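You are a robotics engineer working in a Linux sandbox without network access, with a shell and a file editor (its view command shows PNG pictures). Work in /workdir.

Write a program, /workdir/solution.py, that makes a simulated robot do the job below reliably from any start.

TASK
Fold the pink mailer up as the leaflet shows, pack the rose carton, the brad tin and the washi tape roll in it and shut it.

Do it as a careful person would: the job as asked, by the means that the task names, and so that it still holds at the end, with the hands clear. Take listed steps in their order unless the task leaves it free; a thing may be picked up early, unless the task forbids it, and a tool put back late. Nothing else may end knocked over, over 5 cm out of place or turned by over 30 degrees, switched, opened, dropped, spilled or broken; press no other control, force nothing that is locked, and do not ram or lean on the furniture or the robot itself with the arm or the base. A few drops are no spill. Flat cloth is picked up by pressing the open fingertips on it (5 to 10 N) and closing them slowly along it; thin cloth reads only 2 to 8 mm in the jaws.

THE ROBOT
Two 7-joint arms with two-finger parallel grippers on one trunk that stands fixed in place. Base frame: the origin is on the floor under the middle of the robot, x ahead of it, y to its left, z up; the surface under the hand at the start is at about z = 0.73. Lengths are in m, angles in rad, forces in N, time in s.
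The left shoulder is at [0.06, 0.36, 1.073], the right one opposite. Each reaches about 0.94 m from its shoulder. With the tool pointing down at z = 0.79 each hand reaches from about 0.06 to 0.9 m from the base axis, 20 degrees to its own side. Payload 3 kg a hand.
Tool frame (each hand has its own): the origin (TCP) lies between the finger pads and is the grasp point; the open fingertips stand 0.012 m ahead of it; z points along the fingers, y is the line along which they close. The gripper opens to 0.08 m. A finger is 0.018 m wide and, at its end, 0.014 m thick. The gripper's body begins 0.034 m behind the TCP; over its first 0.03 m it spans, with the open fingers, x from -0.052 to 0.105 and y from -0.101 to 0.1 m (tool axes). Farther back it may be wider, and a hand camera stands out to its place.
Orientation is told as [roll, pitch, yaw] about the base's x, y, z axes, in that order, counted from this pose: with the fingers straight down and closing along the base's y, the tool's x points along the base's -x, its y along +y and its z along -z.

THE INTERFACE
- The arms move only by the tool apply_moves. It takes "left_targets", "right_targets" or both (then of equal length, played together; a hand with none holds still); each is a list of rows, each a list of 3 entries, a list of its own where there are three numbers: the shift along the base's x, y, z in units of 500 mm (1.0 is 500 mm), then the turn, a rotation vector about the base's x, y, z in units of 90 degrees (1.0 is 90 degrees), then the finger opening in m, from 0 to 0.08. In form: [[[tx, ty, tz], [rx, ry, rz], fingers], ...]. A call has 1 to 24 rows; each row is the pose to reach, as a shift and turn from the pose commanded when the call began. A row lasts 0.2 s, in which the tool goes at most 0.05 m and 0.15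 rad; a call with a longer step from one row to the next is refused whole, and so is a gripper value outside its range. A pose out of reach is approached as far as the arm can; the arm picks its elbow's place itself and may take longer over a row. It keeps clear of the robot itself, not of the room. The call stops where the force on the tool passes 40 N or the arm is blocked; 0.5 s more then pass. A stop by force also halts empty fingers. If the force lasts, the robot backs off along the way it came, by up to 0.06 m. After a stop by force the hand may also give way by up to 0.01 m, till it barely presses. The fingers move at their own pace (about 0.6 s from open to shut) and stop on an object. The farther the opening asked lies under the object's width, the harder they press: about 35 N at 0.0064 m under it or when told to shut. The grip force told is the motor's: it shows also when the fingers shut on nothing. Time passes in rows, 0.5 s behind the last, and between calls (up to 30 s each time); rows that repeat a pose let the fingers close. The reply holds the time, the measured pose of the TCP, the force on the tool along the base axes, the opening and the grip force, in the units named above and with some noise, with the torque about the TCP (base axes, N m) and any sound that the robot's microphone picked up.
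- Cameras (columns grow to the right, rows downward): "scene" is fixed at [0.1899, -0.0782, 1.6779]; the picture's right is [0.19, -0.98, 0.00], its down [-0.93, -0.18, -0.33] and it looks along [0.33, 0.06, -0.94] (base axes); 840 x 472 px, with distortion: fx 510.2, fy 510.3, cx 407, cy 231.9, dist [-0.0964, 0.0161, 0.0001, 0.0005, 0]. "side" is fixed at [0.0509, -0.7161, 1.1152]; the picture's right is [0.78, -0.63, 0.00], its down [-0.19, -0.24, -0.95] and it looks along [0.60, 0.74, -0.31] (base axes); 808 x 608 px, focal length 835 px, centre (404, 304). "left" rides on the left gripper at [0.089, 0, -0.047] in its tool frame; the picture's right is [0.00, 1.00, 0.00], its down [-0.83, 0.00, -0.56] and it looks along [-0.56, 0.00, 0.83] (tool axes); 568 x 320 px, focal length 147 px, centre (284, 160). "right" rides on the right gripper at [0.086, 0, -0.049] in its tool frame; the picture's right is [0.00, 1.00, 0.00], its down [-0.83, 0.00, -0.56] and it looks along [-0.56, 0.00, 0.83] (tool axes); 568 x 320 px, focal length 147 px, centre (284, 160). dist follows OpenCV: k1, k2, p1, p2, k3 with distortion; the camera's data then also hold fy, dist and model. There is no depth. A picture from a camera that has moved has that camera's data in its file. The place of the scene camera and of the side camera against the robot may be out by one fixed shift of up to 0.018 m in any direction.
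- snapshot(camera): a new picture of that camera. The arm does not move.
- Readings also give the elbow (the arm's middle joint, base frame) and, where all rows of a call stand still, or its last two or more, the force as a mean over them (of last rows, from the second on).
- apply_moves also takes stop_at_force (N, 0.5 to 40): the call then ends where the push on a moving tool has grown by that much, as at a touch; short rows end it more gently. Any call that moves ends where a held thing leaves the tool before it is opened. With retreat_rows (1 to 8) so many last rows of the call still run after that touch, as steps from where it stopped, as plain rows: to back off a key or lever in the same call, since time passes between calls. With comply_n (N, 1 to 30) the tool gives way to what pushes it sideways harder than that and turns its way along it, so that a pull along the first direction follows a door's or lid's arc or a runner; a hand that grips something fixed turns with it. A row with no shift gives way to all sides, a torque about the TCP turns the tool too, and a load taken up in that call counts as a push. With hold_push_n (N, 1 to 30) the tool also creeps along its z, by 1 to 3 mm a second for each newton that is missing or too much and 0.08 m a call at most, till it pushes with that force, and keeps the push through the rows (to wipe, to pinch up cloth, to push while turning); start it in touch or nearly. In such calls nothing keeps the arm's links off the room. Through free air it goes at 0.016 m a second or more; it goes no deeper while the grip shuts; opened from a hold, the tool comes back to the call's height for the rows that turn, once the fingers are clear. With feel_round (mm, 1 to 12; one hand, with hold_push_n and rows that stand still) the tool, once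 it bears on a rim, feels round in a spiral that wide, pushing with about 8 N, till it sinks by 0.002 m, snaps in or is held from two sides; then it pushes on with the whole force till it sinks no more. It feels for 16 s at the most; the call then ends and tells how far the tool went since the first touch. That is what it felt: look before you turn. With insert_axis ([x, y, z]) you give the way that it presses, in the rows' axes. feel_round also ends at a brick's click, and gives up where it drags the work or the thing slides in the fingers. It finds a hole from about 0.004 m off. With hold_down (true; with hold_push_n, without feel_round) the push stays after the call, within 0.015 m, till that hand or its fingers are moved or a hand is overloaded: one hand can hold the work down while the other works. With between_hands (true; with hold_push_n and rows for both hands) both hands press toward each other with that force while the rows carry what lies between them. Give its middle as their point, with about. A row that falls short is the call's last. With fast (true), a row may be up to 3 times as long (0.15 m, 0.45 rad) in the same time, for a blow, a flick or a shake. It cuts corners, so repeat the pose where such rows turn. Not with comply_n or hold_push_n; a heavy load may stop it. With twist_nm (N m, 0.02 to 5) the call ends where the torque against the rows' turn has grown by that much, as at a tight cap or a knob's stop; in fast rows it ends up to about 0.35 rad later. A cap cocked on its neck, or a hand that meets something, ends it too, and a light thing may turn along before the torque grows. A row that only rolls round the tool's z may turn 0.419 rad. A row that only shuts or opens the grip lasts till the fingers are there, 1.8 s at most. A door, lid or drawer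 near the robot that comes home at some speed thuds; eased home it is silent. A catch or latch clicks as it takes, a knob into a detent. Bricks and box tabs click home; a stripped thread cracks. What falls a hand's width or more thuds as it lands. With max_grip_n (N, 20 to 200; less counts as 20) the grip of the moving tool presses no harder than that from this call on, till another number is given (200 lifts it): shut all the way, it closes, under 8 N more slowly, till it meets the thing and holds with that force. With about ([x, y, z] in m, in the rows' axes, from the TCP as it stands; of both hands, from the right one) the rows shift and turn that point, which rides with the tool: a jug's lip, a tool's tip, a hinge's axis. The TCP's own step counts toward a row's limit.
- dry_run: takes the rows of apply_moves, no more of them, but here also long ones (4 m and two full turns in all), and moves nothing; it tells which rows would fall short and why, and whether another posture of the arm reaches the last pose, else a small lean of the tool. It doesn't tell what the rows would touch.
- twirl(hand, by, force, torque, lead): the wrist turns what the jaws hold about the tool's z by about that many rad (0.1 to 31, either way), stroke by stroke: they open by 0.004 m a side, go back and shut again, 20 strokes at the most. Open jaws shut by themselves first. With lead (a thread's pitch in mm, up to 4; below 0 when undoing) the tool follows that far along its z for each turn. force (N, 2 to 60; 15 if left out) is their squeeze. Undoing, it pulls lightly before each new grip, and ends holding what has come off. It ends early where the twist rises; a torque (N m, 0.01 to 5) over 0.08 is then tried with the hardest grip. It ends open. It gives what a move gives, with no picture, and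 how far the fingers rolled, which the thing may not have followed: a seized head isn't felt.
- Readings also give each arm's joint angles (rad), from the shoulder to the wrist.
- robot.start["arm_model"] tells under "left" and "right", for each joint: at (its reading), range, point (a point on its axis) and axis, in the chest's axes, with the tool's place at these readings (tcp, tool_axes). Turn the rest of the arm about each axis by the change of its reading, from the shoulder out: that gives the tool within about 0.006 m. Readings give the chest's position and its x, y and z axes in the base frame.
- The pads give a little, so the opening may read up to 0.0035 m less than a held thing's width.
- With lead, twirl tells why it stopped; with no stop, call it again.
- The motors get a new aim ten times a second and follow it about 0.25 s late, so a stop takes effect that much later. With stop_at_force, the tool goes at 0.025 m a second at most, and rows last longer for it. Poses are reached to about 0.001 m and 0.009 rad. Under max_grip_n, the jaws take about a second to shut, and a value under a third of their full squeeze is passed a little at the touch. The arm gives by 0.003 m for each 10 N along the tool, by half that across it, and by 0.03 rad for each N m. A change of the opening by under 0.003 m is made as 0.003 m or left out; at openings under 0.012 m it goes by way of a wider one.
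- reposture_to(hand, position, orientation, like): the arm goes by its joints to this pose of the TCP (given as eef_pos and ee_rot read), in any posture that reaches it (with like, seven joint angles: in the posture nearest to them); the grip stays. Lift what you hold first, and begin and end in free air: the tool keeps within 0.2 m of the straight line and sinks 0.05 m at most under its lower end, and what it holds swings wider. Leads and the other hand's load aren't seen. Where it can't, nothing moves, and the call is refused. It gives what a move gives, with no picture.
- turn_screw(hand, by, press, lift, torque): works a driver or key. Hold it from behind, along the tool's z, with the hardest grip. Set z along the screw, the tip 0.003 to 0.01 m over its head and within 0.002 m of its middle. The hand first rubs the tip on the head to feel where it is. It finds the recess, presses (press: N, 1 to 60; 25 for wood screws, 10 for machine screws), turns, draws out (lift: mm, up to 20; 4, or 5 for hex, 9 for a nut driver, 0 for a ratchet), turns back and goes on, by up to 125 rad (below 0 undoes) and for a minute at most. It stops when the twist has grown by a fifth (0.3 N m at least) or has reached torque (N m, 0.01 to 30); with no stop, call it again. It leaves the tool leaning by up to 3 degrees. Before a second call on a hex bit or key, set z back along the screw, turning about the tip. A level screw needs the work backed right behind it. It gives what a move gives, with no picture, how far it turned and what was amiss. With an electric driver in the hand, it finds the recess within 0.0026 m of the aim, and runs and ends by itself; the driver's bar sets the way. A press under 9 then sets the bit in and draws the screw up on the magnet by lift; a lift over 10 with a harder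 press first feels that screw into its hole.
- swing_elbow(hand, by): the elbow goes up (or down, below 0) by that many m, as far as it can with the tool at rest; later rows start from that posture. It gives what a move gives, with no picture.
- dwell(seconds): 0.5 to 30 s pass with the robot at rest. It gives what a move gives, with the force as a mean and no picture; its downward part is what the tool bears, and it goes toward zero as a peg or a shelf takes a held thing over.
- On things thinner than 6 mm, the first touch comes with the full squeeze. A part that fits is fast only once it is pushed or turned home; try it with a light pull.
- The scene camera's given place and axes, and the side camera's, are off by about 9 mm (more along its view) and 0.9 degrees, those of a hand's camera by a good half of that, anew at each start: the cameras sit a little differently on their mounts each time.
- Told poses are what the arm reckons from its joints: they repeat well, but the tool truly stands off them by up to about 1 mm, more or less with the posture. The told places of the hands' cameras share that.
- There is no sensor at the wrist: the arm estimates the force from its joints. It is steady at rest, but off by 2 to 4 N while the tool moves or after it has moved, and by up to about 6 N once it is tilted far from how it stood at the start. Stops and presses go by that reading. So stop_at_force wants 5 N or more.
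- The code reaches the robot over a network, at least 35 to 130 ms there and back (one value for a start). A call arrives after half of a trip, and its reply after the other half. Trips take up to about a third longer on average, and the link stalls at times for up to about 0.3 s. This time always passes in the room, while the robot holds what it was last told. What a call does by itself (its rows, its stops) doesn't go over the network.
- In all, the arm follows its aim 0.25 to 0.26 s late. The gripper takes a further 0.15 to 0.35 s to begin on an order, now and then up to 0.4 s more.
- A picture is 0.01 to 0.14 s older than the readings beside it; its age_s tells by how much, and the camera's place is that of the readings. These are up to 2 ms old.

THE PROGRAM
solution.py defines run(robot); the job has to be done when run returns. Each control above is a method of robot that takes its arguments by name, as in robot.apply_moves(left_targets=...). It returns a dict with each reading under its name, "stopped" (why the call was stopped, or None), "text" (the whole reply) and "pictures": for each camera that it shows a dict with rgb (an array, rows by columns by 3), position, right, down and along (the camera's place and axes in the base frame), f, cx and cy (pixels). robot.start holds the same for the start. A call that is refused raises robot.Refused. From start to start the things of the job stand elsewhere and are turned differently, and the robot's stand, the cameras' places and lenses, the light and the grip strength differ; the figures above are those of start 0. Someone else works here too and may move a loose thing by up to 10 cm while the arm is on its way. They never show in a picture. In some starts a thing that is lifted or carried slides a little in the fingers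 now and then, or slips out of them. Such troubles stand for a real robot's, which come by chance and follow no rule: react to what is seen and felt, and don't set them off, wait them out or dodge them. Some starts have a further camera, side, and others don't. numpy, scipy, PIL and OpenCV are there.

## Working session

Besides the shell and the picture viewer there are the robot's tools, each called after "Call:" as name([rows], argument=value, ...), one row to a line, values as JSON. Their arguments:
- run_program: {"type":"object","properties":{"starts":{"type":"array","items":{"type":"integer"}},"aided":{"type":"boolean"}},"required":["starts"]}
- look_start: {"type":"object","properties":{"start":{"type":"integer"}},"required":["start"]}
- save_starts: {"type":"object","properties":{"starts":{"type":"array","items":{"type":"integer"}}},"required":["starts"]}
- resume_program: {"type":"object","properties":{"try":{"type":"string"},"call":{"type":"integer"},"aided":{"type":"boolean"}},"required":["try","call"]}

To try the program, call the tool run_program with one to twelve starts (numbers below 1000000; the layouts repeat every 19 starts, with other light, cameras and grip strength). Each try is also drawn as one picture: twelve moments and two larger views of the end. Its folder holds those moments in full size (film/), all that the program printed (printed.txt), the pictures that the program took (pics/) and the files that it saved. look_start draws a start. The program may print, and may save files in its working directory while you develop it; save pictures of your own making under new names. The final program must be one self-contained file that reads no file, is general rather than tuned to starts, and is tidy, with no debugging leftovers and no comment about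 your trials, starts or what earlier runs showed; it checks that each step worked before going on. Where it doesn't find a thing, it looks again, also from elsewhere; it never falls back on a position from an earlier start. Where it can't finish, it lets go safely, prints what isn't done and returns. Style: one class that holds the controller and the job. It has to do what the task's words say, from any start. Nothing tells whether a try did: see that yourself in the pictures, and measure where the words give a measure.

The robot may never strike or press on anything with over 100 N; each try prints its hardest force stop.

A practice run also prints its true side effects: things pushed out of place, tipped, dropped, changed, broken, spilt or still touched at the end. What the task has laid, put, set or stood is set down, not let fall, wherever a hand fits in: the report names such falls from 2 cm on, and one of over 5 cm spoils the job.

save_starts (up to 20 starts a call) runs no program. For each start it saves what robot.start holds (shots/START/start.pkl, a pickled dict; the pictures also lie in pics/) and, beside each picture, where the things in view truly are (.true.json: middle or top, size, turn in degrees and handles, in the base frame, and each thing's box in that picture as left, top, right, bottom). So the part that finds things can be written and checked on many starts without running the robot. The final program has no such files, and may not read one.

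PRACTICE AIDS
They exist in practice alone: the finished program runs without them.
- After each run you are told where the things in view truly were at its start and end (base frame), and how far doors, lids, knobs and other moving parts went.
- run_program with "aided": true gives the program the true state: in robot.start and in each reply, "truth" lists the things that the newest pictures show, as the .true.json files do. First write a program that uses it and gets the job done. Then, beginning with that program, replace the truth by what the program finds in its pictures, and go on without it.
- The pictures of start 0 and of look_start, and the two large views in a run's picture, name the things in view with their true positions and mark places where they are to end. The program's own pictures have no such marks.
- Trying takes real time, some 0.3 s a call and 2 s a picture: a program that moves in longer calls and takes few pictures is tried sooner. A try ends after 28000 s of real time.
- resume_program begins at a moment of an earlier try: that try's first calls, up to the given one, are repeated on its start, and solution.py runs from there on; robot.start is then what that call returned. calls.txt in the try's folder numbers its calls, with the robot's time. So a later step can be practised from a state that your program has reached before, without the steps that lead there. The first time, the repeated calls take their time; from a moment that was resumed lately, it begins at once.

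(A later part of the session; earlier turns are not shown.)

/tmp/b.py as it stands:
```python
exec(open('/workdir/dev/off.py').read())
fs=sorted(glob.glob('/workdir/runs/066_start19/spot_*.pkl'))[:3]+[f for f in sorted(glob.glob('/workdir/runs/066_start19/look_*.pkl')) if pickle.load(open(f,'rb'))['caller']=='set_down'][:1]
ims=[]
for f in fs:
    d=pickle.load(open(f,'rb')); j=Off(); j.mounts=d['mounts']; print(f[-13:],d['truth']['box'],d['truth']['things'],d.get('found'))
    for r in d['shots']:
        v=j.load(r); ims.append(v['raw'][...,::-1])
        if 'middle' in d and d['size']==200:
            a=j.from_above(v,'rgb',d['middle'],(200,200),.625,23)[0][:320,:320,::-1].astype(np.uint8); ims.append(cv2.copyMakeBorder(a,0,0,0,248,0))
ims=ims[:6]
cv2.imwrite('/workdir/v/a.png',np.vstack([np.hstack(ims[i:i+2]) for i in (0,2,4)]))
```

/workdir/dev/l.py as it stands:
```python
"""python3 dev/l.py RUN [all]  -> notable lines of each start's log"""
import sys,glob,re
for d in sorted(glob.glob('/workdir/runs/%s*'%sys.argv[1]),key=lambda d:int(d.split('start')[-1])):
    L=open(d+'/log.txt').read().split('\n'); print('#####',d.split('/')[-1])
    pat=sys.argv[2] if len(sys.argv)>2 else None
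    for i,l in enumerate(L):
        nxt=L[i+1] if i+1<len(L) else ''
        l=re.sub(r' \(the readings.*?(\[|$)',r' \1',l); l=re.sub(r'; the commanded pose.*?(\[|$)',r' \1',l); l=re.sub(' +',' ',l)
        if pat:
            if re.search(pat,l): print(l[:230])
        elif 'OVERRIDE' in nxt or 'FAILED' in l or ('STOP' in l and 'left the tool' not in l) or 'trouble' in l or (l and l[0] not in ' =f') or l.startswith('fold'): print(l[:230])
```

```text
truly, parts that move: pink mailer right back ear turns from 90 (shut) to 0 (open) degrees: 0 at the start, -12.7 to 116.3 on the way, 89.4 at the end; pink mailer right lid wing turns from 90 (shut) to 0 (open) degrees: 0 at the start, -0.6 to 172 on the way, 103.3 at the end; pink mailer back wall turns from 90 (shut) to 0 (open) degrees: -0 at the start, -0 to 149.7 on the way, 90.5 at the end; pink mailer lid turns from 90 (shut) to 0 (open) degrees: -0 at the start, -65.5 to 91.5 on the way, 91.5 at the end; pink mailer right outer wall turns from 90 (shut) to 0 (open) degrees: -0 at the start, -0 to 90.6 on the way, 89.5 at the end; pink mailer right wall top turns from 90 (shut) to 0 (open) degrees: -0 at the start, -0 to 98.9 on the way, 89.4 at the end; pink mailer tuck flap turns from 90 (shut) to 0 (open) degrees: -0 at the start, -0 to 107.6 on the way, 88 at the end; pink mailer right inner wall turns from 90 (shut) to 0 (open) degrees: -0 at the start, -0 to 107.7 on the way, 89.8 at the end
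The mailer is folded, packed and shut.

start 143: the program ran to its end; ended at 811 s after 541 calls; force stops 0; side effects: none; picture: runs/073_start143/film.png
truly, at the start (base frame, m): pink mailer middle [0.334, -0.061, 0.731], turned -78.0 degrees; rose carton middle [0.476, 0.39, 0.746], turned 4.0 degrees; pink mailer inside top [0.338, -0.06, 0.733], turned -78.0 degrees; brad tin middle [0.472, 0.3, 0.746], turned -2.0 degrees; washi tape roll middle [0.469, 0.21, 0.746], turned -2.0 degrees; small project board middle [0.472, 0.3, 0.733], turned -2.0 degrees; pink mailer lid middle [0.485, -0.03, 0.731], turned to -0.0 degrees (shut 90.0, open 0.0); pink mailer right lid wing middle [0.504, -0.119, 0.731], turned to 0.0 degrees (shut 90.0, open 0.0); pink mailer back wall middle [0.41, -0.045, 0.731], turned to -0.0 degrees (shut 90.0, open 0.0); pink mailer tuck flap middle [0.556, -0.015, 0.731], turned to -0.0 degrees (shut 90.0, open 0.0); pink mailer right back ear middle [0.429, -0.146, 0.731], turned to 0.0 degrees (shut 90.0, open 0.0); pink mailer left lid wing middle [0.467, 0.06, 0.731], turned to 0.0 degrees (shut 90.0, open 0.0); pink mailer left back ear middle [0.388, 0.055, 0.731], turned to 0.0 degrees (shut 90.0, open 0.0); mailer leaflet middle [0.756, -0.04, 0.863], turned -84.0 degrees; pink mailer right outer wall middle [0.356, -0.169, 0.731], turned to -0.0 degrees (shut 90.0, open 0.0); pink mailer right wall top middle [0.362, -0.198, 0.731], turned to -0.0 degrees (shut 90.0, open 0.0)
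truly, at the end (base frame, m): pink mailer middle [0.47, -0.063, 0.731], turned -89.0 degrees; rose carton middle [0.488, -0.023, 0.743], turned 1.0 degrees; pink mailer inside top [0.474, -0.063, 0.733], turned -89.0 degrees; brad tin middle [0.494, -0.085, 0.743], turned -2.0 degrees; washi tape roll middle [0.452, -0.065, 0.743], turned -4.0 degrees; pink mailer left wall top middle [0.468, 0.018, 0.784], turned to 94.8 degrees (shut 90.0, open 0.0); pink mailer right wall top middle [0.471, -0.143, 0.785], turned to 89.6 degrees (shut 90.0, open 0.0); pink mailer left outer wall middle [0.468, 0.021, 0.758], turned to 89.5 degrees (shut 90.0, open 0.0); pink mailer right outer wall middle [0.471, -0.146, 0.758], turned to 89.5 degrees (shut 90.0, open 0.0); pink mailer left lid wing middle [0.469, 0.009, 0.763], turned to 91.9 degrees (shut 90.0, open 0.0); pink mailer left inner wall middle [0.468, 0.014, 0.758], turned to 84.4 degrees (shut 90.0, open 0.0); pink mailer right inner wall middle [0.471, -0.139, 0.759], turned to 89.7 degrees (shut 90.0, open 0.0); pink mailer right lid wing middle [0.472, -0.13, 0.764], turned to 103.3 degrees (shut 90.0, open 0.0); pink mailer left front ear middle [0.439, 0.017, 0.757], turned to 89.4 degrees (shut 90.0, open 0.0); pink mailer right front ear middle [0.442, -0.143, 0.757], turned to 89.4 degrees (shut 90.0, open 0.0); pink mailer left back ear middle [0.497, 0.018, 0.756], turned to 89.4 degrees (shut 90.0, open 0.0)
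truly, parts that move: pink mailer lid turns from 90 (shut) to 0 (open) degrees: -0 at the start, -63.6 to 91.5 on the way, 91.5 at the end; pink mailer right lid wing turns from 90 (shut) to 0 (open) degrees: 0 at the start, -0.4 to 172 on the way, 103.3 at the end; pink mailer back wall turns from 90 (shut) to 0 (open) degrees: -0 at the start, -0 to 148.5 on the way, 91.2 at the end; pink mailer tuck flap turns from 90 (shut) to 0 (open) degrees: -0 at the start, -0 to 113.2 on the way, 88 at the end; pink mailer right back ear turns from 90 (shut) to 0 (open) degrees: 0 at the start, -10.3 to 115.7 on the way, 89.4 at the end; pink mailer left lid wing turns from 90 (shut) to 0 (open) degrees: 0 at the start, -1.9 to 172 on the way, 91.9 at the end; pink mailer left back ear turns from 90 (shut) to 0 (open) degrees: 0 at the start, -25.2 to 109.4 on the way, 89.4 at the end; pink mailer right outer wall turns from 90 (shut) to 0 (open) degrees: -0 at the start, -0.1 to 90.6 on the way, 89.5 at the end
The mailer is folded, packed and shut.
```

```bash
cd /workdir; rm -rf src_v7; cp -r src src_v7
python3 dev/l.py 073 'While|STOP(?!.*left the tool)|LIMIT|FAILED|thud' | cut -c1-220
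```

```text
##### 073_start121
 #305 STOP stopped in row 5 (left hand): the force on the tool passed its limit at 40 N [roll_side_in:1177]
##### 073_start122
 #9 LIMIT right j4 0.08 [find_blank:1668 find_blank:678]
##### 073_start125
 #428 LIMIT left j7 0.06 [pack:1355 stow:1326 pick_up:1272]
 #429 LIMIT left j7 0.03 [pack:1355 stow:1326 pick_up:1273 lower:283]
 #430 LIMIT left j7 0.03 [pack:1355 stow:1326 pick_up:1275]
##### 073_start126
 #9 LIMIT right j4 0.11 [find_blank:1668 find_blank:678]
 #105 STOP stopped in row 8 (left hand): the force on the tool passed its limit at 40 N [raise_back:1037 prop_lid:998]
While trying to raise the back wall: stopped in row 8 (left hand): the force on the tool passed its limit at 40 N 
While trying to raise the back wall: the lid did not stay up
While trying to raise the back wall: an arm fell short of its aim
 #389 STOP stopped in row 2 (left hand): the force on the tool passed its limit at 40 N [roll_side_in:1177]
 #393 STOP stopped in row 7 (left hand): the force on the tool passed its limit at 40 N [roll_side_in:1177]
##### 073_start130
##### 073_start132
##### 073_start136
 #9 LIMIT right j4 0.08 [find_blank:1668 find_blank:678]
 #306 STOP stopped in row 11 (left hand): the force on the tool passed its limit at 40 N [roll_side_in:1174 square_walls:1129]
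While trying to roll the right wall in: stopped in row 11 (left hand): the force on the tool passed its limit at 40 N 
##### 073_start137
 #281 STOP stopped in row 4 (left hand): the force on the tool passed its limit at 40 N [roll_side_in:1177]
##### 073_start138
 #388 STOP stopped in row 4 (left hand): the force on the tool changed by as much as was asked [pack:1355 stow:1326 pick_up:1273 lower:283]
While trying to pack the rose carton: the fingers did not get down beside the rose carton
##### 073_start139
##### 073_start143
##### 073_start156
 #66 STOP stopped in row 17 (right hand): the force on the tool passed its limit at 40 N [raise_front:967]
While trying to raise the front wall: stopped in row 17 (right hand): the force on the tool passed its limit at 40 N 
 #71 STOP stopped in row 8 (right hand): the force on the tool passed its limit at 40 N [recover:1691 recover:1504 let_go:1500]
 #127 STOP stopped in row 9 (left hand): the force on the tool passed its limit at 40 N [raise_back:1037 prop_lid:998]
While trying to raise the back wall: stopped in row 9 (left hand): the force on the tool passed its limit at 40 N 
```

```bash
cd /workdir; sed -n '/raise the back wall/,/fold the right ears/p' runs/073_start126/log.txt | cut -c1-250; echo; sed -n '/raise the front wall/,/fold the right ears/p' runs/073_start156/log.txt | cut -c1-250; sed -n '965,967p;996,998p;1127,1129p;1177p' solution.py
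```

```text
== #77 t=118 raise the back wall
  #82 t=121 raise_back 0.3s q=0.92  [ 485.  -75. -180.]  moved [0.4 1.1 0.1] err [-0.2 -1.2 -0.2] |  | 
   #105 STOP stopped in row 8 (left hand): the force on the tool passed its limit at 40 N (the readings are from after the stop); the commanded pose is now the mea [raise_back:1037 prop_lid:998]
While trying to raise the back wall: stopped in row 8 (left hand): the force on the tool passed its limit at 40 N (the readings are from after the stop); the commanded pose is now the measured one
   peek trouble #108 [ 0.2 -0.3  0.2] 0 fro 76 lid 8 LFear -10 RFear -10 [-1.  0.  3.] [ 1. -1.  1.]
  #120 t=170 recover 2.6s q=0.64  [ 485.  -75. -180.]  moved [ 0.2 -0.3  0.2] err [-0.2 -1.  -0.2] | fro 76 bac -0 lid 8 LFear -10 RFear -10 | 
== #124 t=176 raise the back wall
  #129 t=179 raise_back 0.3s q=0.94  [ 485.  -75. -180.]  moved [0.2 1.  0.2] err [-0.2 -1.2 -0.2] |  | 
  #148 t=211 measure 0.6s q=0.87  [ 485.  -75. -180.]  moved [0.2 1.2 0.2] err [ 0.  -1.5 -0.2] | bac 3 | 
  #160 t=234 measure 0.6s q=0.84  [ 486.  -75. -180.]  moved [1.  1.5 0.2] err [-0.9 -1.5 -0.2] | bac 4 lid 52 | 
While trying to raise the back wall: the lid did not stay up
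   peek trouble #163 [0.9 1.5 0.2] 0 fro 76 bac 4 lid 52 LFear -10 RFear -10 [-1.  0. 20.] [-0.  1.  2.]
  #175 t=249 recover 0.6s q=0.86  [ 485.  -75. -180.]  moved [-0.1  1.5  0.2] err [-0.  -0.9 -0.1] | fro 76 bac 4 lid 52 LFear -10 RFear -10 | 
== #179 t=254 raise the back wall
  #184 t=257 raise_back 0.3s q=0.94  [ 485.  -75. -180.]  moved [0.  0.9 0.1] err [ 0.  -1.1 -0.1] |  | 
While trying to raise the back wall: an arm fell short of its aim
   peek trouble #199 [-0.   1.1  0.1] 0 fro 76 bac 13 lid 122 tuc 5 LFear -10 RFear -10 [-4.  4. 20.] [-1. -7.  7.]
  #211 t=298 recover 0.7s q=0.88  [ 485.  -75. -180.]  moved [-0.   1.1  0.1] err [-0.2 -0.5 -0.1] | fro 76 bac 5 lid 64 LFear -10 RFear -10 | 
== #215 t=302 raise the back wall
  #220 t=305 raise_back 0.3s q=0.82  [ 485.  -75. -180.]  moved [0.2 0.5 0.1] err [-0.1 -0.9 -0.2] |  | 
  #248 t=359 raise_back 0.6s q=0.87  [ 480.  -74. -177.]  moved [-4.9  1.9  3.2] err [-0.2 -1.1 -0.4] | bac 78 lid -35 | 
== #248 t=359 fold the right ears in

== #37 t=49 raise the front wall
  #44 t=56 raise_front 0.3s q=0.88  [ 515. -210. -180.]  moved [-0.1 -0.2 -0. ] err [0.2 0.4 0. ] | fro 0 | 
   #66 STOP stopped in row 17 (right hand): the force on the tool passed its limit at 40 N (the readings are from after the stop); the commanded pose is now the m [raise_front:967]
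While trying to raise the front wall: stopped in row 17 (right hand): the force on the tool passed its limit at 40 N (the readings are from after the stop); the commanded pose is now the measured one
   peek trouble #69 [ 1.8 -3.4  1. ] 0 fro 135 [-1.  0.  4.] [ 0. -2.  2.]
   #71 STOP stopped in row 8 (right hand): the force on the tool passed its limit at 40 N (the readings are from after the stop); the commanded pose is now the me [recover:1691 recover:1504 let_go:1500]
  #81 t=108 recover 0.7s q=0.90  [ 523. -235. -176.]  moved [  7.8 -25.4   4. ] err [ 0.2 -0.1 -0. ] | fro 72 bac -0 lid 0 | 
== #85 t=113 raise the back wall
  #90 t=117 hold_front 0.4s q=0.93  [ 523. -235. -176.]  moved [-0.2  0.1  0. ] err [ 0.3 -0.2  0. ] | fro 72 | 
  #97 t=124 carry 0.3s q=0.84  [ 515. -210. -180.]  moved [0. 0. 0.] err [ 0.1 -0.3 -0.3] |  | 
  #106 t=135 raise_back 0.3s q=0.89  [ 515. -210. -180.]  moved [-0.1  0.3  0.3] err [-0.3 -0.1 -0.1] |  | 
   #127 STOP stopped in row 9 (left hand): the force on the tool passed its limit at 40 N (the readings are from after the stop); the commanded pose is now the mea [raise_back:1037 prop_lid:998]
While trying to raise the back wall: stopped in row 9 (left hand): the force on the tool passed its limit at 40 N (the readings are from after the stop); the commanded pose is now the measured one
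   peek trouble #130 [1.3 0.1 0.1] 0 fro 72 lid 9 [-0. -1.  0.] [ 2. -2. -0.]
  #142 t=180 recover 0.6s q=0.95  [ 516. -210. -180.]  moved [1.3 0.1 0.1] err [-0.4 -0.6 -0.3] | fro 72 bac -0 lid 9 | 
== #146 t=184 raise the back wall
  #151 t=186 raise_back 0.3s q=0.90  [ 516. -210. -180.]  moved [0.4 0.6 0.3] err [-0.5 -1.  -0.2] |  | 
  #171 t=218 measure 2.3s q=0.61  [ 516. -211. -180.]  moved [0.5 0.  0.2] err [ 0.   0.  -0.2] | bac 28 | 
  #191 t=261 raise_back 0.6s q=0.86  [ 512. -214. -178.]  moved [-4.  -3.   2.2] err [-0.1 -0.4  0.1] | bac 80 lid -39 | 
== #191 t=261 fold the right ears in
        self.go('left', [by_face(75, 50), by_face(62, 20)])
        self.go('left', [by_face(58, 5), pushing(15)], step=4)
        self.go('left', [pushing(angle) for angle in sweep(15, 153, 4) + [153] * 3 + sweep(153, 60, 8)] + [by_face(50, 130)])
            low = self.feel_table({'right': self.world(by_edge(205, 0))})['right'] + .3
            self.meet_edge('right', by_edge(196.6, low), vec(0, -1, 0))
            self.go('right', [by_edge(*chain_end(LID_CHAIN, (a, 1.15 * a, .35 * a), 0, 0, interp(a, (10, 22), (2, 5))))
        self.pin_down(hand, drawing(0, 0), 18, side)
        down = self.world(drawing(0, 0), side)[0][2] - self.aim[hand][0][2]
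        self.go(hand, [drawing(share, down) for share in sweep(0, 1, .07)], side)
        self.go(hand, [tucking(heading) for heading in sweep(180, 248, 4) + sweep(248, 270, 2) + [270] * 2], side)
```

```bash
cd /workdir; sed -n '/pack the rose/,/fold the flaps/p' runs/073_start138/log.txt | cut -c1-220 | head -24; sed -n '/pack the rose/,/fold the flaps/p' runs/073_start136/log.txt | cut -c1-220 | head -14;  grep -h ' force \[' runs/07[23]*/log.txt | grep -v bear_down | sed 's/.*force//' | awk '{print $NF}' | sort | uniq -c | sort -rn | head -20
```

```text
== #375 t=577 pack the rose carton
  #380 spot 400 roll err[-0.6, -0.4, -0.0, 0.2] carton err[-0.7, -0.9, -1.0, 0.2] tin err[-0.6, -1.0, -0.0, 0.2]
  #386 spot 280 tin err[-0.0, -0.6, -0.0, 0.2] carton err[-1.0, -1.6, -1.0, 0.2]
   #388 STOP stopped in row 4 (left hand): the force on the tool changed by as much as was asked; the commanded pose now lies on the row's line, as far along as th [pack:1355 stow:1326 pick_up:1273 lower:283]
While trying to pack the rose carton: the fingers did not get down beside the rose carton
   peek trouble #391 [ 0.3 -0.7 -0.2] 0 bac 89 lid -47 RFear 89 RBear 89 Rout 90 Rtop 90 Rinn 89 [-1. -1.  2.] [2. 0. 1.]
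  #403 t=603 recover 0.4s q=0.74  [465. -64. -90.]  moved [ 0.3 -0.7 -0.2] err [-0.5  0.5  0.3] |  | 
== #407 t=607 pack the rose carton
  #412 spot 400 roll err[-1.0, -0.2, -0.0, 0.2] carton err[-2.0, -0.8, 0.0, 0.2] tin err[-0.8, -0.9, -0.0, 0.2]
  #418 spot 280 tin err[-0.0, -0.6, -0.0, 0.2] carton err[-1.7, -1.4, 0.0, 0.2]
  #427 t=630 set_down 0.3s q=0.85  [465. -64. -90.]  moved [ 0.5 -0.5 -0.3] err [0.5 0.8 0.1] |  | 
  #440 spot 200 carton err[-2.1, -0.3, 0.0, 0.2] in[-37.  18.]
  #443 t=648 pack 0.3s q=0.79  [465. -64. -90.]  moved [-0.5 -0.8 -0.1] err [-0.4  0.9  0.1] |  | 
== #443 t=648 pack the brad tin
  #449 spot 280 tin err[-0.2, -0.5, -0.0, 0.2] MISSING ['washi tape roll']
  #458 t=666 set_down 0.3s q=0.82  [465. -64. -90.]  moved [ 0.4 -0.9 -0.1] err [0.9 0.6 0.1] |  | 
  #468 spot 200 carton err[-1.7, -0.1, 0.0, 0.2] in[-37.  17.] tin err[-0.7, 0.6, -0.0, 0.2] in[23. 26.]
  #471 t=681 pack 0.3s q=0.81  [465. -64. -90.]  moved [-0.9 -0.6 -0.1] err [-0.2  1.   0.1] |  | 
== #471 t=681 pack the washi tape roll
  #477 spot 280 roll err[-0.2, 0.2, -0.0, 0.2]
  #486 t=699 set_down 0.3s q=0.89  [465. -64. -90.]  moved [ 0.2 -1.  -0.1] err [ 0.8  1.4 -0.4] |  | 
  #496 spot 200 carton err[-1.9, -0.4, 0.0, 0.2] in[-36.  17.] tin err[-0.7, 0.2, -0.0, 0.2] in[24. 27.] roll err[-1.8, -0.2, -0.0, 0.2] in[  6. -15.]
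  #499 t=713 pack 0.3s q=0.80  [465. -64. -90.]  moved [-0.8 -1.4  0.4] err [-0.2  1.   0.1] |  | 
== #499 t=713 fold the flaps
== #440 t=646 pack the rose carton
  #445 spot 400 roll err[1.5, -0.0, -0.0, 0.2] carton err[2.9, 0.0, 0.0, 0.2] tin err[2.0, 0.4, -0.0, 0.2]
  #451 spot 280 tin err[-0.1, 1.9, -0.0, 0.2] carton err[1.1, -0.4, 0.0, 0.2]
  #460 t=669 set_down 0.3s q=0.84  [ 464. -205.  -89.]  moved [-0.3  0.5  0.9] err [ 1.8  0.  -0.8] |  | 
  #473 spot 200 carton err[1.9, -0.3, 0.0, 0.2] in[-38.  22.]
  #476 t=688 pack 0.3s q=0.86  [ 464. -205.  -89.]  moved [-1.8 -0.   0.8] err [ 2.1  0.8 -0.8] |  | 
== #476 t=688 pack the brad tin
  #482 spot 280 tin err[-1.3, 0.5, -0.0, 0.2] MISSING ['washi tape roll']
  #491 t=707 set_down 0.3s q=0.81  [ 464. -205.  -89.]  moved [-2.1 -0.8  0.8] err [ 1.9  0.4 -0.8] |  | 
  #501 spot 200 carton err[2.3, -0.4, -1.0, 0.2] in[-37.  23.] tin err[1.9, 0.2, -0.0, 0.2] in[23. 29.]
  #504 t=722 pack 0.3s q=0.83  [ 464. -206.  -89.]  moved [-1.9 -1.4  0.8] err [ 2.7  1.9 -0.6] |  | 
== #504 t=722 pack the washi tape roll
  #510 spot 280 roll err[0.1, 0.5, -0.0, 0.2]
  #519 t=740 set_down 0.3s q=0.91  [ 464. -206.  -89.]  moved [-2.7 -1.9  0.6] err [ 2.3  1.6 -0.9] |  | 
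      3 [raise_back:1045]
      1 [raise_back:1048]
```

```bash
cd /workdir && ls && wc -l src/*.py && awk 'length>120 {print FILENAME": "FNR": "length}' src/*.py && cat dev/b.py
```

```text
dev
pics
runs
shots
solution.py
src
src_v1
src_v2
src_v3
src_v4
src_v5
src_v6
src_v7
start0
v
  163 src/1_geometry.py
  191 src/2_control.py
  362 src/3_vision.py
   66 src/4_things.py
  414 src/5_fold.py
  290 src/6_shut.py
   87 src/7_run.py
 1573 total
src/5_fold.py: 135: 121
src/5_fold.py: 184: 125
src/5_fold.py: 196: 121
src/5_fold.py: 312: 127
src/5_fold.py: 337: 122
src/5_fold.py: 339: 122
src/6_shut.py: 46: 125
src/6_shut.py: 104: 124
src/6_shut.py: 212: 124
src/6_shut.py: 249: 125
"""python3 dev/b.py [final | aided override norecover until=... state=GLOB[,GLOB] extra=FILE]"""
import sys, glob, base64, pickle, zlib, json, os
import numpy as np
src=''.join(open(f).read()+('\n' if i<6 else '') for i,f in enumerate(sorted(glob.glob('/workdir/src/[1-7]*.py'))))
src=src.replace('\n\n\n\nclass','\n\n\nclass').replace('\n\n\n    # ---','\n\n    # ---')
if sys.argv[1:]!=['final']:
    D={}
    for a in sys.argv[1:]:
        k,_,v=a.partition('='); D[k]=v or True
    if 'state' in D:
        S=[]
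        for g in D['state'].split(','):
            for f in sorted(glob.glob('/workdir/runs/'+g)):
                st=pickle.load(open(f,'rb')); d=os.path.dirname(f); n=d.split('start')[-1]
                if st.get('obstacles') is not None and len(st['obstacles'])==2: st['obstacles']=(st['obstacles'][0],st['obstacles'][1][0,0],0)
                key=json.load(open(sorted(glob.glob('/workdir/runs/*_start%s/pics/*_scene.json'%n))[0]))['position']
                print('resume at',f[14:]); S.append((key,base64.b64encode(zlib.compress(pickle.dumps(st))).decode()))
        D['state']=S
    src+='\n\nDEV = %r\n'%D+open('/workdir/dev/hook.py').read()
    if 'extra' in D: src+='\n'+open('/workdir/'+D['extra']).read()
open('/workdir/solution.py','w').write(src)
compile(src,'solution.py','exec')
```

```bash
cd /workdir && cat src/1_geometry.py src/2_control.py
```

```text
"""Fold the pink mailer as its leaflet shows, pack three things in it and shut it.

Lengths are in mm and angles in degrees. The world frame is the robot's base frame with z = 0 on the table.
The box frame has its origin under the middle of the mailer's floor, X to its right and Y toward its lid.
A pose is a tuple of the TCP's place, the tool's axes and the opening of the jaws.
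"""
import re
from collections import Counter
from contextlib import suppress

import cv2
import numpy as np
from scipy.spatial.transform import Rotation

TABLE_HEIGHT = 0.73
ATTEMPTS = 6
CELL = 1.5
GLOW = .3
TABLE_TINT = (.005, 0, -.05)
HANDS = ('left', 'right')
CAMERAS = ('left', 'right', 'scene')
SIDES = {-1: 'left', 1: 'right'}
WINGS = ('left wing', 'right wing')
DOWN = np.diag([-1., 1., -1.])
FLIP_X, FLIP_Y = np.diag([-1., 1., 1.]), np.diag([1., -1., 1.])
interp = np.interp


def vec(*values):
    return np.array(values, float)


def sin(degrees):
    return np.sin(np.radians(degrees))


def cos(degrees):
    return np.cos(np.radians(degrees))


def about(axis, degrees):
    cross = np.array([[0, -axis[2], axis[1]], [axis[2], 0, -axis[0]], [-axis[1], axis[0], 0]])
    return np.eye(3) + sin(degrees) * cross + (1 - cos(degrees)) * cross @ cross


def rx(degrees):
    return about((1, 0, 0), degrees)


def ry(degrees):
    return about((0, 1, 0), degrees)


def rz(degrees):
    return about((0, 0, 1), degrees)


def turn_between(start, end):
    """The rotation vector, in rad, from one orientation to another."""
    return Rotation.from_matrix(end @ start.T).as_rotvec()


def wrap(degrees, period=360):
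    return (degrees + period / 2) % period - period / 2


def sweep(start, end, step):
    """Evenly spaced values after start, up to end."""
    return list(np.linspace(start, end, int(abs(end - start) / step) + 2)[1:])


def touching(point, axes, spot, opening):
    """The pose that puts a spot of the hand, given in the tool frame, on a point."""
    return vec(*point) - axes @ vec(*spot), axes, opening


def shifted(pose, x=0., y=0., z=0.):
    return pose[0] + vec(x, y, z), pose[1], pose[2]


def drawn_back(pose, distance):
    return pose[0] - distance * pose[1][:, 2], pose[1], pose[2]


def settling(pose, depth):
    """Poses that come down to a surface ever more slowly, and end so far under it."""
    return [shifted(pose, z=height) for height in [40, 22, 12, 7, 4] + sweep(4, -depth, .8)]


def jaws(pose, *openings):
    """The same pose with each of these openings."""
    return [(pose[0], pose[1], opening) for opening in openings]


def cut_pattern():
    """Each panel of the flat blank: its parent, a point on its crease, the way it extends, and its outline."""
    def flip(outline, x, y=1):
        return [(a * x, b * y) for a, b in outline]

    ear = [(80, 54), (126.3, 54.5), (126.3, 86), (102, 101.8), (80, 101.8)]
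    wing = [(72, 108), (85, 112), (97, 120), (107, 132), (115, 150), (115, 181.5), (72, 198)]
    tuck = [(68, 204), (68, 232), (62, 244), (50, 250)]
    inner = [(143, 48), (194, 46), (194, 8), (197, 8)]
    panels = {
        'floor': (None, None, None, [(-83.2, -51.5), (83.2, -51.5), (83.2, 51.5), (-83.2, 51.5)]),
        'front': ('floor', (0, -51.5), (0, -1), [(-80, -51.5), (-80, -104), (80, -104), (80, -51.5)]),
        'back': ('floor', (0, 51.5), (0, 1), [(-80, 51.5), (-80, 104.4), (80, 104.4), (80, 51.5)]),
        'lid': ('back', (0, 104.4), (0, 1), [(-72, 104.4), (-72, 204), (72, 204), (72, 104.4)]),
        'tuck': ('lid', (0, 204), (0, 1), tuck + flip(tuck, -1)[::-1]),
    }
    for side, name in SIDES.items():
        for part, parent, crease, outline in (
                ('front ear', 'front', 80, flip(ear, 1, -1)),
                ('back ear', 'back', 80, ear),
                ('wing', 'lid', 72, wing),
                ('outer', 'floor', 83.2, [(83.2, -52), (136.2, -52), (136.2, 52), (83.2, 52)]),
                ('top', f'{name} outer', 136.2, [(136.2, -50), (143, -49), (143, 49), (136.2, 50)]),
                ('inner', f'{name} top', 143, inner + flip(inner, 1, -1)[::-1])):
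            panels[f'{name} {part}'] = (parent, (side * crease, 0), (side, 0), flip(outline, side))
    return panels


PANELS = cut_pattern()
CARD, BOARD = 3., 6.
SIDE_CHAIN = (53, 6.8, 51)
LID_CHAIN = (53, 99.6, 46)
THINGS = {'rose carton': (54, 40), 'brad tin': (44, 44), 'washi tape roll': (44, 44)}
# Where each thing comes down in the box, where it is slid to, and the offset and tilt of the grip on it.
STOWING = {
    'rose carton': {'over': (-21, 14), 'goal': (-23, 20), 'grip': (-8, 8)},
    'brad tin': {'over': (22, 16), 'goal': (23, 26), 'grip': (-3, 8)},
    'washi tape roll': {'over': (4, -23), 'goal': (5, -14), 'grip': (-5, 0)},
}


def panel_frames(folds):
    """For each panel, the rotation and shift that take it from the flat blank to these fold angles."""
    frames = {'floor': (np.eye(3), np.zeros(3))}
    for name, (parent, crease, way, _) in PANELS.items():
        if parent:
            turn, pivot = about((way[1], -way[0], 0), folds.get(name, 0)), vec(*crease, CARD / 2)
            axes, shift = frames[parent]
            frames[name] = (axes @ turn, shift + axes @ (pivot - turn @ pivot))
    return frames


def on_panel(name, folds, point):
    axes, shift = panel_frames(folds)[name]
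    return axes @ vec(*point) + shift


def chain_end(lengths, angles, tilt=90, below=0., squeeze=0.):
    """Where a fingertip bears on the end of a chain of panels, as (outward, up) from the chain's first crease.

    The finger leans by tilt; its tip lies so far below the card's end and presses into it by squeeze."""
    point, heading = vec(0, CARD / 2), 0
    for length, angle in zip(lengths, angles):
        heading += angle
        point = point + length * vec(cos(heading), sin(heading))
    along, finger = vec(cos(heading), sin(heading)), max(heading, 90 - tilt)
    return point + CARD / 2 * vec(along[1], -along[0]) - below * vec(cos(finger), sin(finger)) - squeeze * along


class MailerPacker:
    """Drives both arms, keeps track of the mailer in the cameras, and does the job step by step."""

    def __init__(self, robot):
        self.robot = robot
        self.reading = robot.start
        self.arms = robot.start['arm_model']
        self.chest = vec(*robot.start['chest position'])
        self.aim = {hand: self.measured(hand) for hand in HANDS}
        self.mounts = {camera: np.zeros(6) for camera in CAMERAS}
        self.gains = {}
        self.box = None
        self.folds = {name: 0. for name in PANELS if name != 'floor'}
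        self.holder = None
        self.grip_box = None
        self.grip_angle = None
        self.anchor = None
        self.pressing = None
        self.clicked = False
        self.laden = False
        self.swept = set()
        self.locked = set()
        self.lid_home = False
        self.obstacles = None
        self.board = None
        self.things = {}
        self.packed = set()
        self.pattern, self.rim = self.sample_pattern()

    # ------------------------------------------------------------------ arm control

    def measured(self, hand):
        place = (vec(*self.reading[f'{hand}_eef_pos']) - vec(0, 0, TABLE_HEIGHT)) * 1000
        axes = Rotation.from_euler('xyz', self.reading[f'{hand}_ee_rot']).as_matrix() @ DOWN
        return place, axes, self.reading[f'{hand}_opening'] * 1000

    def force(self, hand):
        return vec(*self.reading[f'{hand}_ft_force'])

    def relax(self, *hands):
        """Note that these hands are now told to stay where they are."""
        for hand in hands:
            self.aim[hand] = self.measured(hand)[:2] + self.aim[hand][2:]

    def world(self, pose, side=1, box=None):
        """A pose in the box frame, mirrored for the box's left side, in the world frame."""
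        x, y, yaw = self.box if box is None else box
        place, axes, opening = pose
        if side < 0:
            place, axes = FLIP_X @ place, FLIP_X @ axes @ FLIP_Y
        return vec(x, y, 0) + rz(yaw) @ place, rz(yaw) @ axes, opening

    def plan_rows(self, paths, step, turn_step):
        """Cut the hands' paths into rows that are short enough."""
        rows, last = [], {hand: self.aim[hand] for hand in paths}
        for poses in zip(*paths.values()):
            goal = dict(zip(paths, poses))
            turns = {hand: turn_between(last[hand][1], goal[hand][1]) for hand in paths}
            count = max(int(max(np.linalg.norm(goal[hand][0] - last[hand][0]) / step,
                                np.degrees(np.linalg.norm(turns[hand])) / turn_step)) + 1 for hand in paths)
            for share in np.arange(1, count + 1) / count:
                rows.append({hand: (last[hand][0] + share * (goal[hand][0] - last[hand][0]),
                                    Rotation.from_rotvec(share * turns[hand]).as_matrix() @ last[hand][1],
                                    goal[hand][2]) for hand in paths})
            last = goal
        return rows

    def move(self, paths, step=45, turn_step=8, leeway=16, **options):
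        """Take one or both hands through lists of world poses. Raises where an arm is stopped or falls short."""
        rows, resumed = self.plan_rows(paths, step, turn_step), 0
        while rows:
            batch = rows[:-(-len(rows) // -(-len(rows) // 24))]
            targets = {f'{hand}_targets': [
                [((row[hand][0] - self.aim[hand][0]) / 500).tolist(),
                 (turn_between(self.aim[hand][1], row[hand][1]) / (np.pi / 2)).tolist(),
                 float(np.clip(row[hand][2], 0, 80)) / 1000] for row in batch] for hand in batch[0]}
            self.reading = self.robot.apply_moves(**targets, **options)
            self.aim.update(batch[-1])
            self.clicked |= 'click' in self.reading['text']
            stopped = self.reading['stopped']
            if not stopped:
                rows = rows[len(batch):]
                if any(np.linalg.norm(self.measured(hand)[0] - self.aim[hand][0]) > leeway for hand in batch[0]):
                    raise RuntimeError('an arm fell short of its aim')
                continue
            wanted = dict(self.aim)
            self.relax(*HANDS)
            row = re.search(r'row (\d+)', stopped)
            rest = rows[int(row.group(1)) - 1 if row else len(batch) - 1:]
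            # Card that slides out from between the pads ends a call, and so does a jolt to a hand that bears down.
            slid = 'left the tool' in stopped and not self.laden
            jolted = f'({self.pressing} hand): the force' in stopped and all(
                hand != self.pressing and np.linalg.norm(self.aim[hand][0] - rest[0][hand][0]) < 8 for hand in rest[0])
            resumed += 1 if slid else 3
            if not (slid or jolted) or resumed > 10:
                raise RuntimeError(stopped)
            if jolted:
                self.bear_down(self.pressing, self.aim[self.pressing][2])
            hands = [hand for hand in HANDS if hand != self.pressing]
            rows = self.plan_rows({hand: [r.get(hand, wanted[hand]) for r in rest] for hand in hands}, step, turn_step)

    def go(self, hand, poses, side=1, **options):
        """Take one hand through poses in the box frame."""
        self.move({hand: [self.world(pose, side) for pose in poses]}, **options)

    def lift(self, hand, height, **options):
        self.move({hand: [shifted(self.aim[hand], z=height)]}, **options)

    def creep(self, hand, step, wanted, count):
        """Repeat a small step till the hand reads this force against it. Tells whether it does."""
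        against = -step / np.linalg.norm(step)
        for _ in range(count):
            if self.force(hand) @ against < wanted:
                self.move({hand: [shifted(self.aim[hand], *step)]})
        return self.force(hand) @ against >= wanted

    def lower(self, hand, pose):
        """Go down gently to a world pose, and tell how far above it something stopped the hand."""
        with suppress(RuntimeError):
            self.move({hand: [pose]}, step=5, stop_at_force=8)
        return self.aim[hand][0][2] - pose[0][2]

    def press_down(self, hand, wanted, reach, step=1.):
        return self.creep(hand, vec(0, 0, -step), wanted, int(reach / step))

    def bear_down(self, hand, opening):
        """Let a hand push down by itself, and keep that push while the other hand works."""
        self.pressing = hand
        self.move({hand: jaws(self.aim[hand], opening) * 7}, hold_push_n=14, hold_down=True)

    def arm_at(self, hand, joints):
        """The TCP, the tool's axes, and a point and the axis of each joint, at these joint angles."""
        model = self.arms[hand]
        turn, shift, points, axes = np.eye(3), self.chest.copy(), [], []
        for point, axis, angle in zip(np.array(model['point']), np.array(model['axis']), joints - model['at']):
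            axis = axis / np.linalg.norm(axis)
            points.append(turn @ point + shift)
            axes.append(turn @ axis)
            joint = about(axis, np.degrees(angle))
            shift, turn = shift + turn @ (point - joint @ point), turn @ joint
        tool = Rotation.from_matrix(np.transpose(model['tool_axes'])).as_matrix()
        return turn @ model['tcp'] + shift, turn @ tool, np.array(points), np.array(axes)

    def elbow_swing(self, hand, joints):
        """How far the elbow is swung outward from above the line from shoulder to wrist."""
        points = self.arm_at(hand, joints)[2]
        line = (points[5] - points[0]) / np.linalg.norm(points[5] - points[0])
        up = vec(0, 0, 1) - line * line[2]
        out = np.cross(up, line) * (1 if hand == 'left' else -1)
        return np.degrees(np.arctan2((points[3] - points[0]) @ out, (points[3] - points[0]) @ up))

    def joints_for(self, hand, place, axes, swing):
        """Joint angles for a TCP pose in the base frame, with the elbow swung out, found from a plain posture."""
        joints = vec(.1, .4, 0, 2.2, 0, .6, 0)
        first_place, first_axes = self.arm_at(hand, joints)[:2]
        first_swing, turn = self.elbow_swing(hand, joints), turn_between(first_axes, axes)
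        for share in np.arange(1, 9) / 8:
            goal_place = first_place + share * (place - first_place)
            goal_axes = Rotation.from_rotvec(share * turn).as_matrix() @ first_axes
            goal_swing = first_swing + min(1, 2 * share) * (swing - first_swing)
            for _ in range(25):
                tcp, tool, points, hinges = self.arm_at(hand, joints)
                now = self.elbow_swing(hand, joints)
                error = np.r_[goal_place - tcp, .3 * turn_between(tool, goal_axes), .003 * (goal_swing - now)]
                if np.linalg.norm(error) < (3e-4 if share == 1 else 5e-3):
                    break
                slope = [30 * (self.elbow_swing(hand, joints + 1e-4 * unit) - now) for unit in np.eye(7)[:4]]
                jacobian = np.vstack([np.cross(hinges, tcp - points).T, .3 * hinges.T, slope + [0, 0, 0]])
                change = jacobian.T @ np.linalg.solve(jacobian @ jacobian.T + 1e-4 * np.eye(7), error)
                joints = joints + change * min(1, .3 / np.abs(change).max())
        middle = np.mean(self.arms[hand]['range'][6])
        joints[6] = middle + wrap(joints[6] - middle, 2 * np.pi)
        return joints

    def swing_to(self, hand, pose, swing=45):
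        """Go through free air to a world pose, with the elbow out so that the forearms keep apart."""
        place = pose[0] / 1000 + vec(0, 0, TABLE_HEIGHT)
        try:
            self.reading = self.robot.reposture_to(
                hand=hand, position=place.tolist(),
                orientation=Rotation.from_matrix(pose[1] @ DOWN).as_euler('xyz').tolist(),
                like=self.joints_for(hand, place, pose[1], swing).tolist())
        except self.robot.Refused:
            self.move({hand: [pose]}, step=30)
            return
        self.relax(hand)
        if self.reading['stopped']:
            self.relax(*HANDS)
            raise RuntimeError(self.reading['stopped'])
        self.move({hand: [pose]})
```

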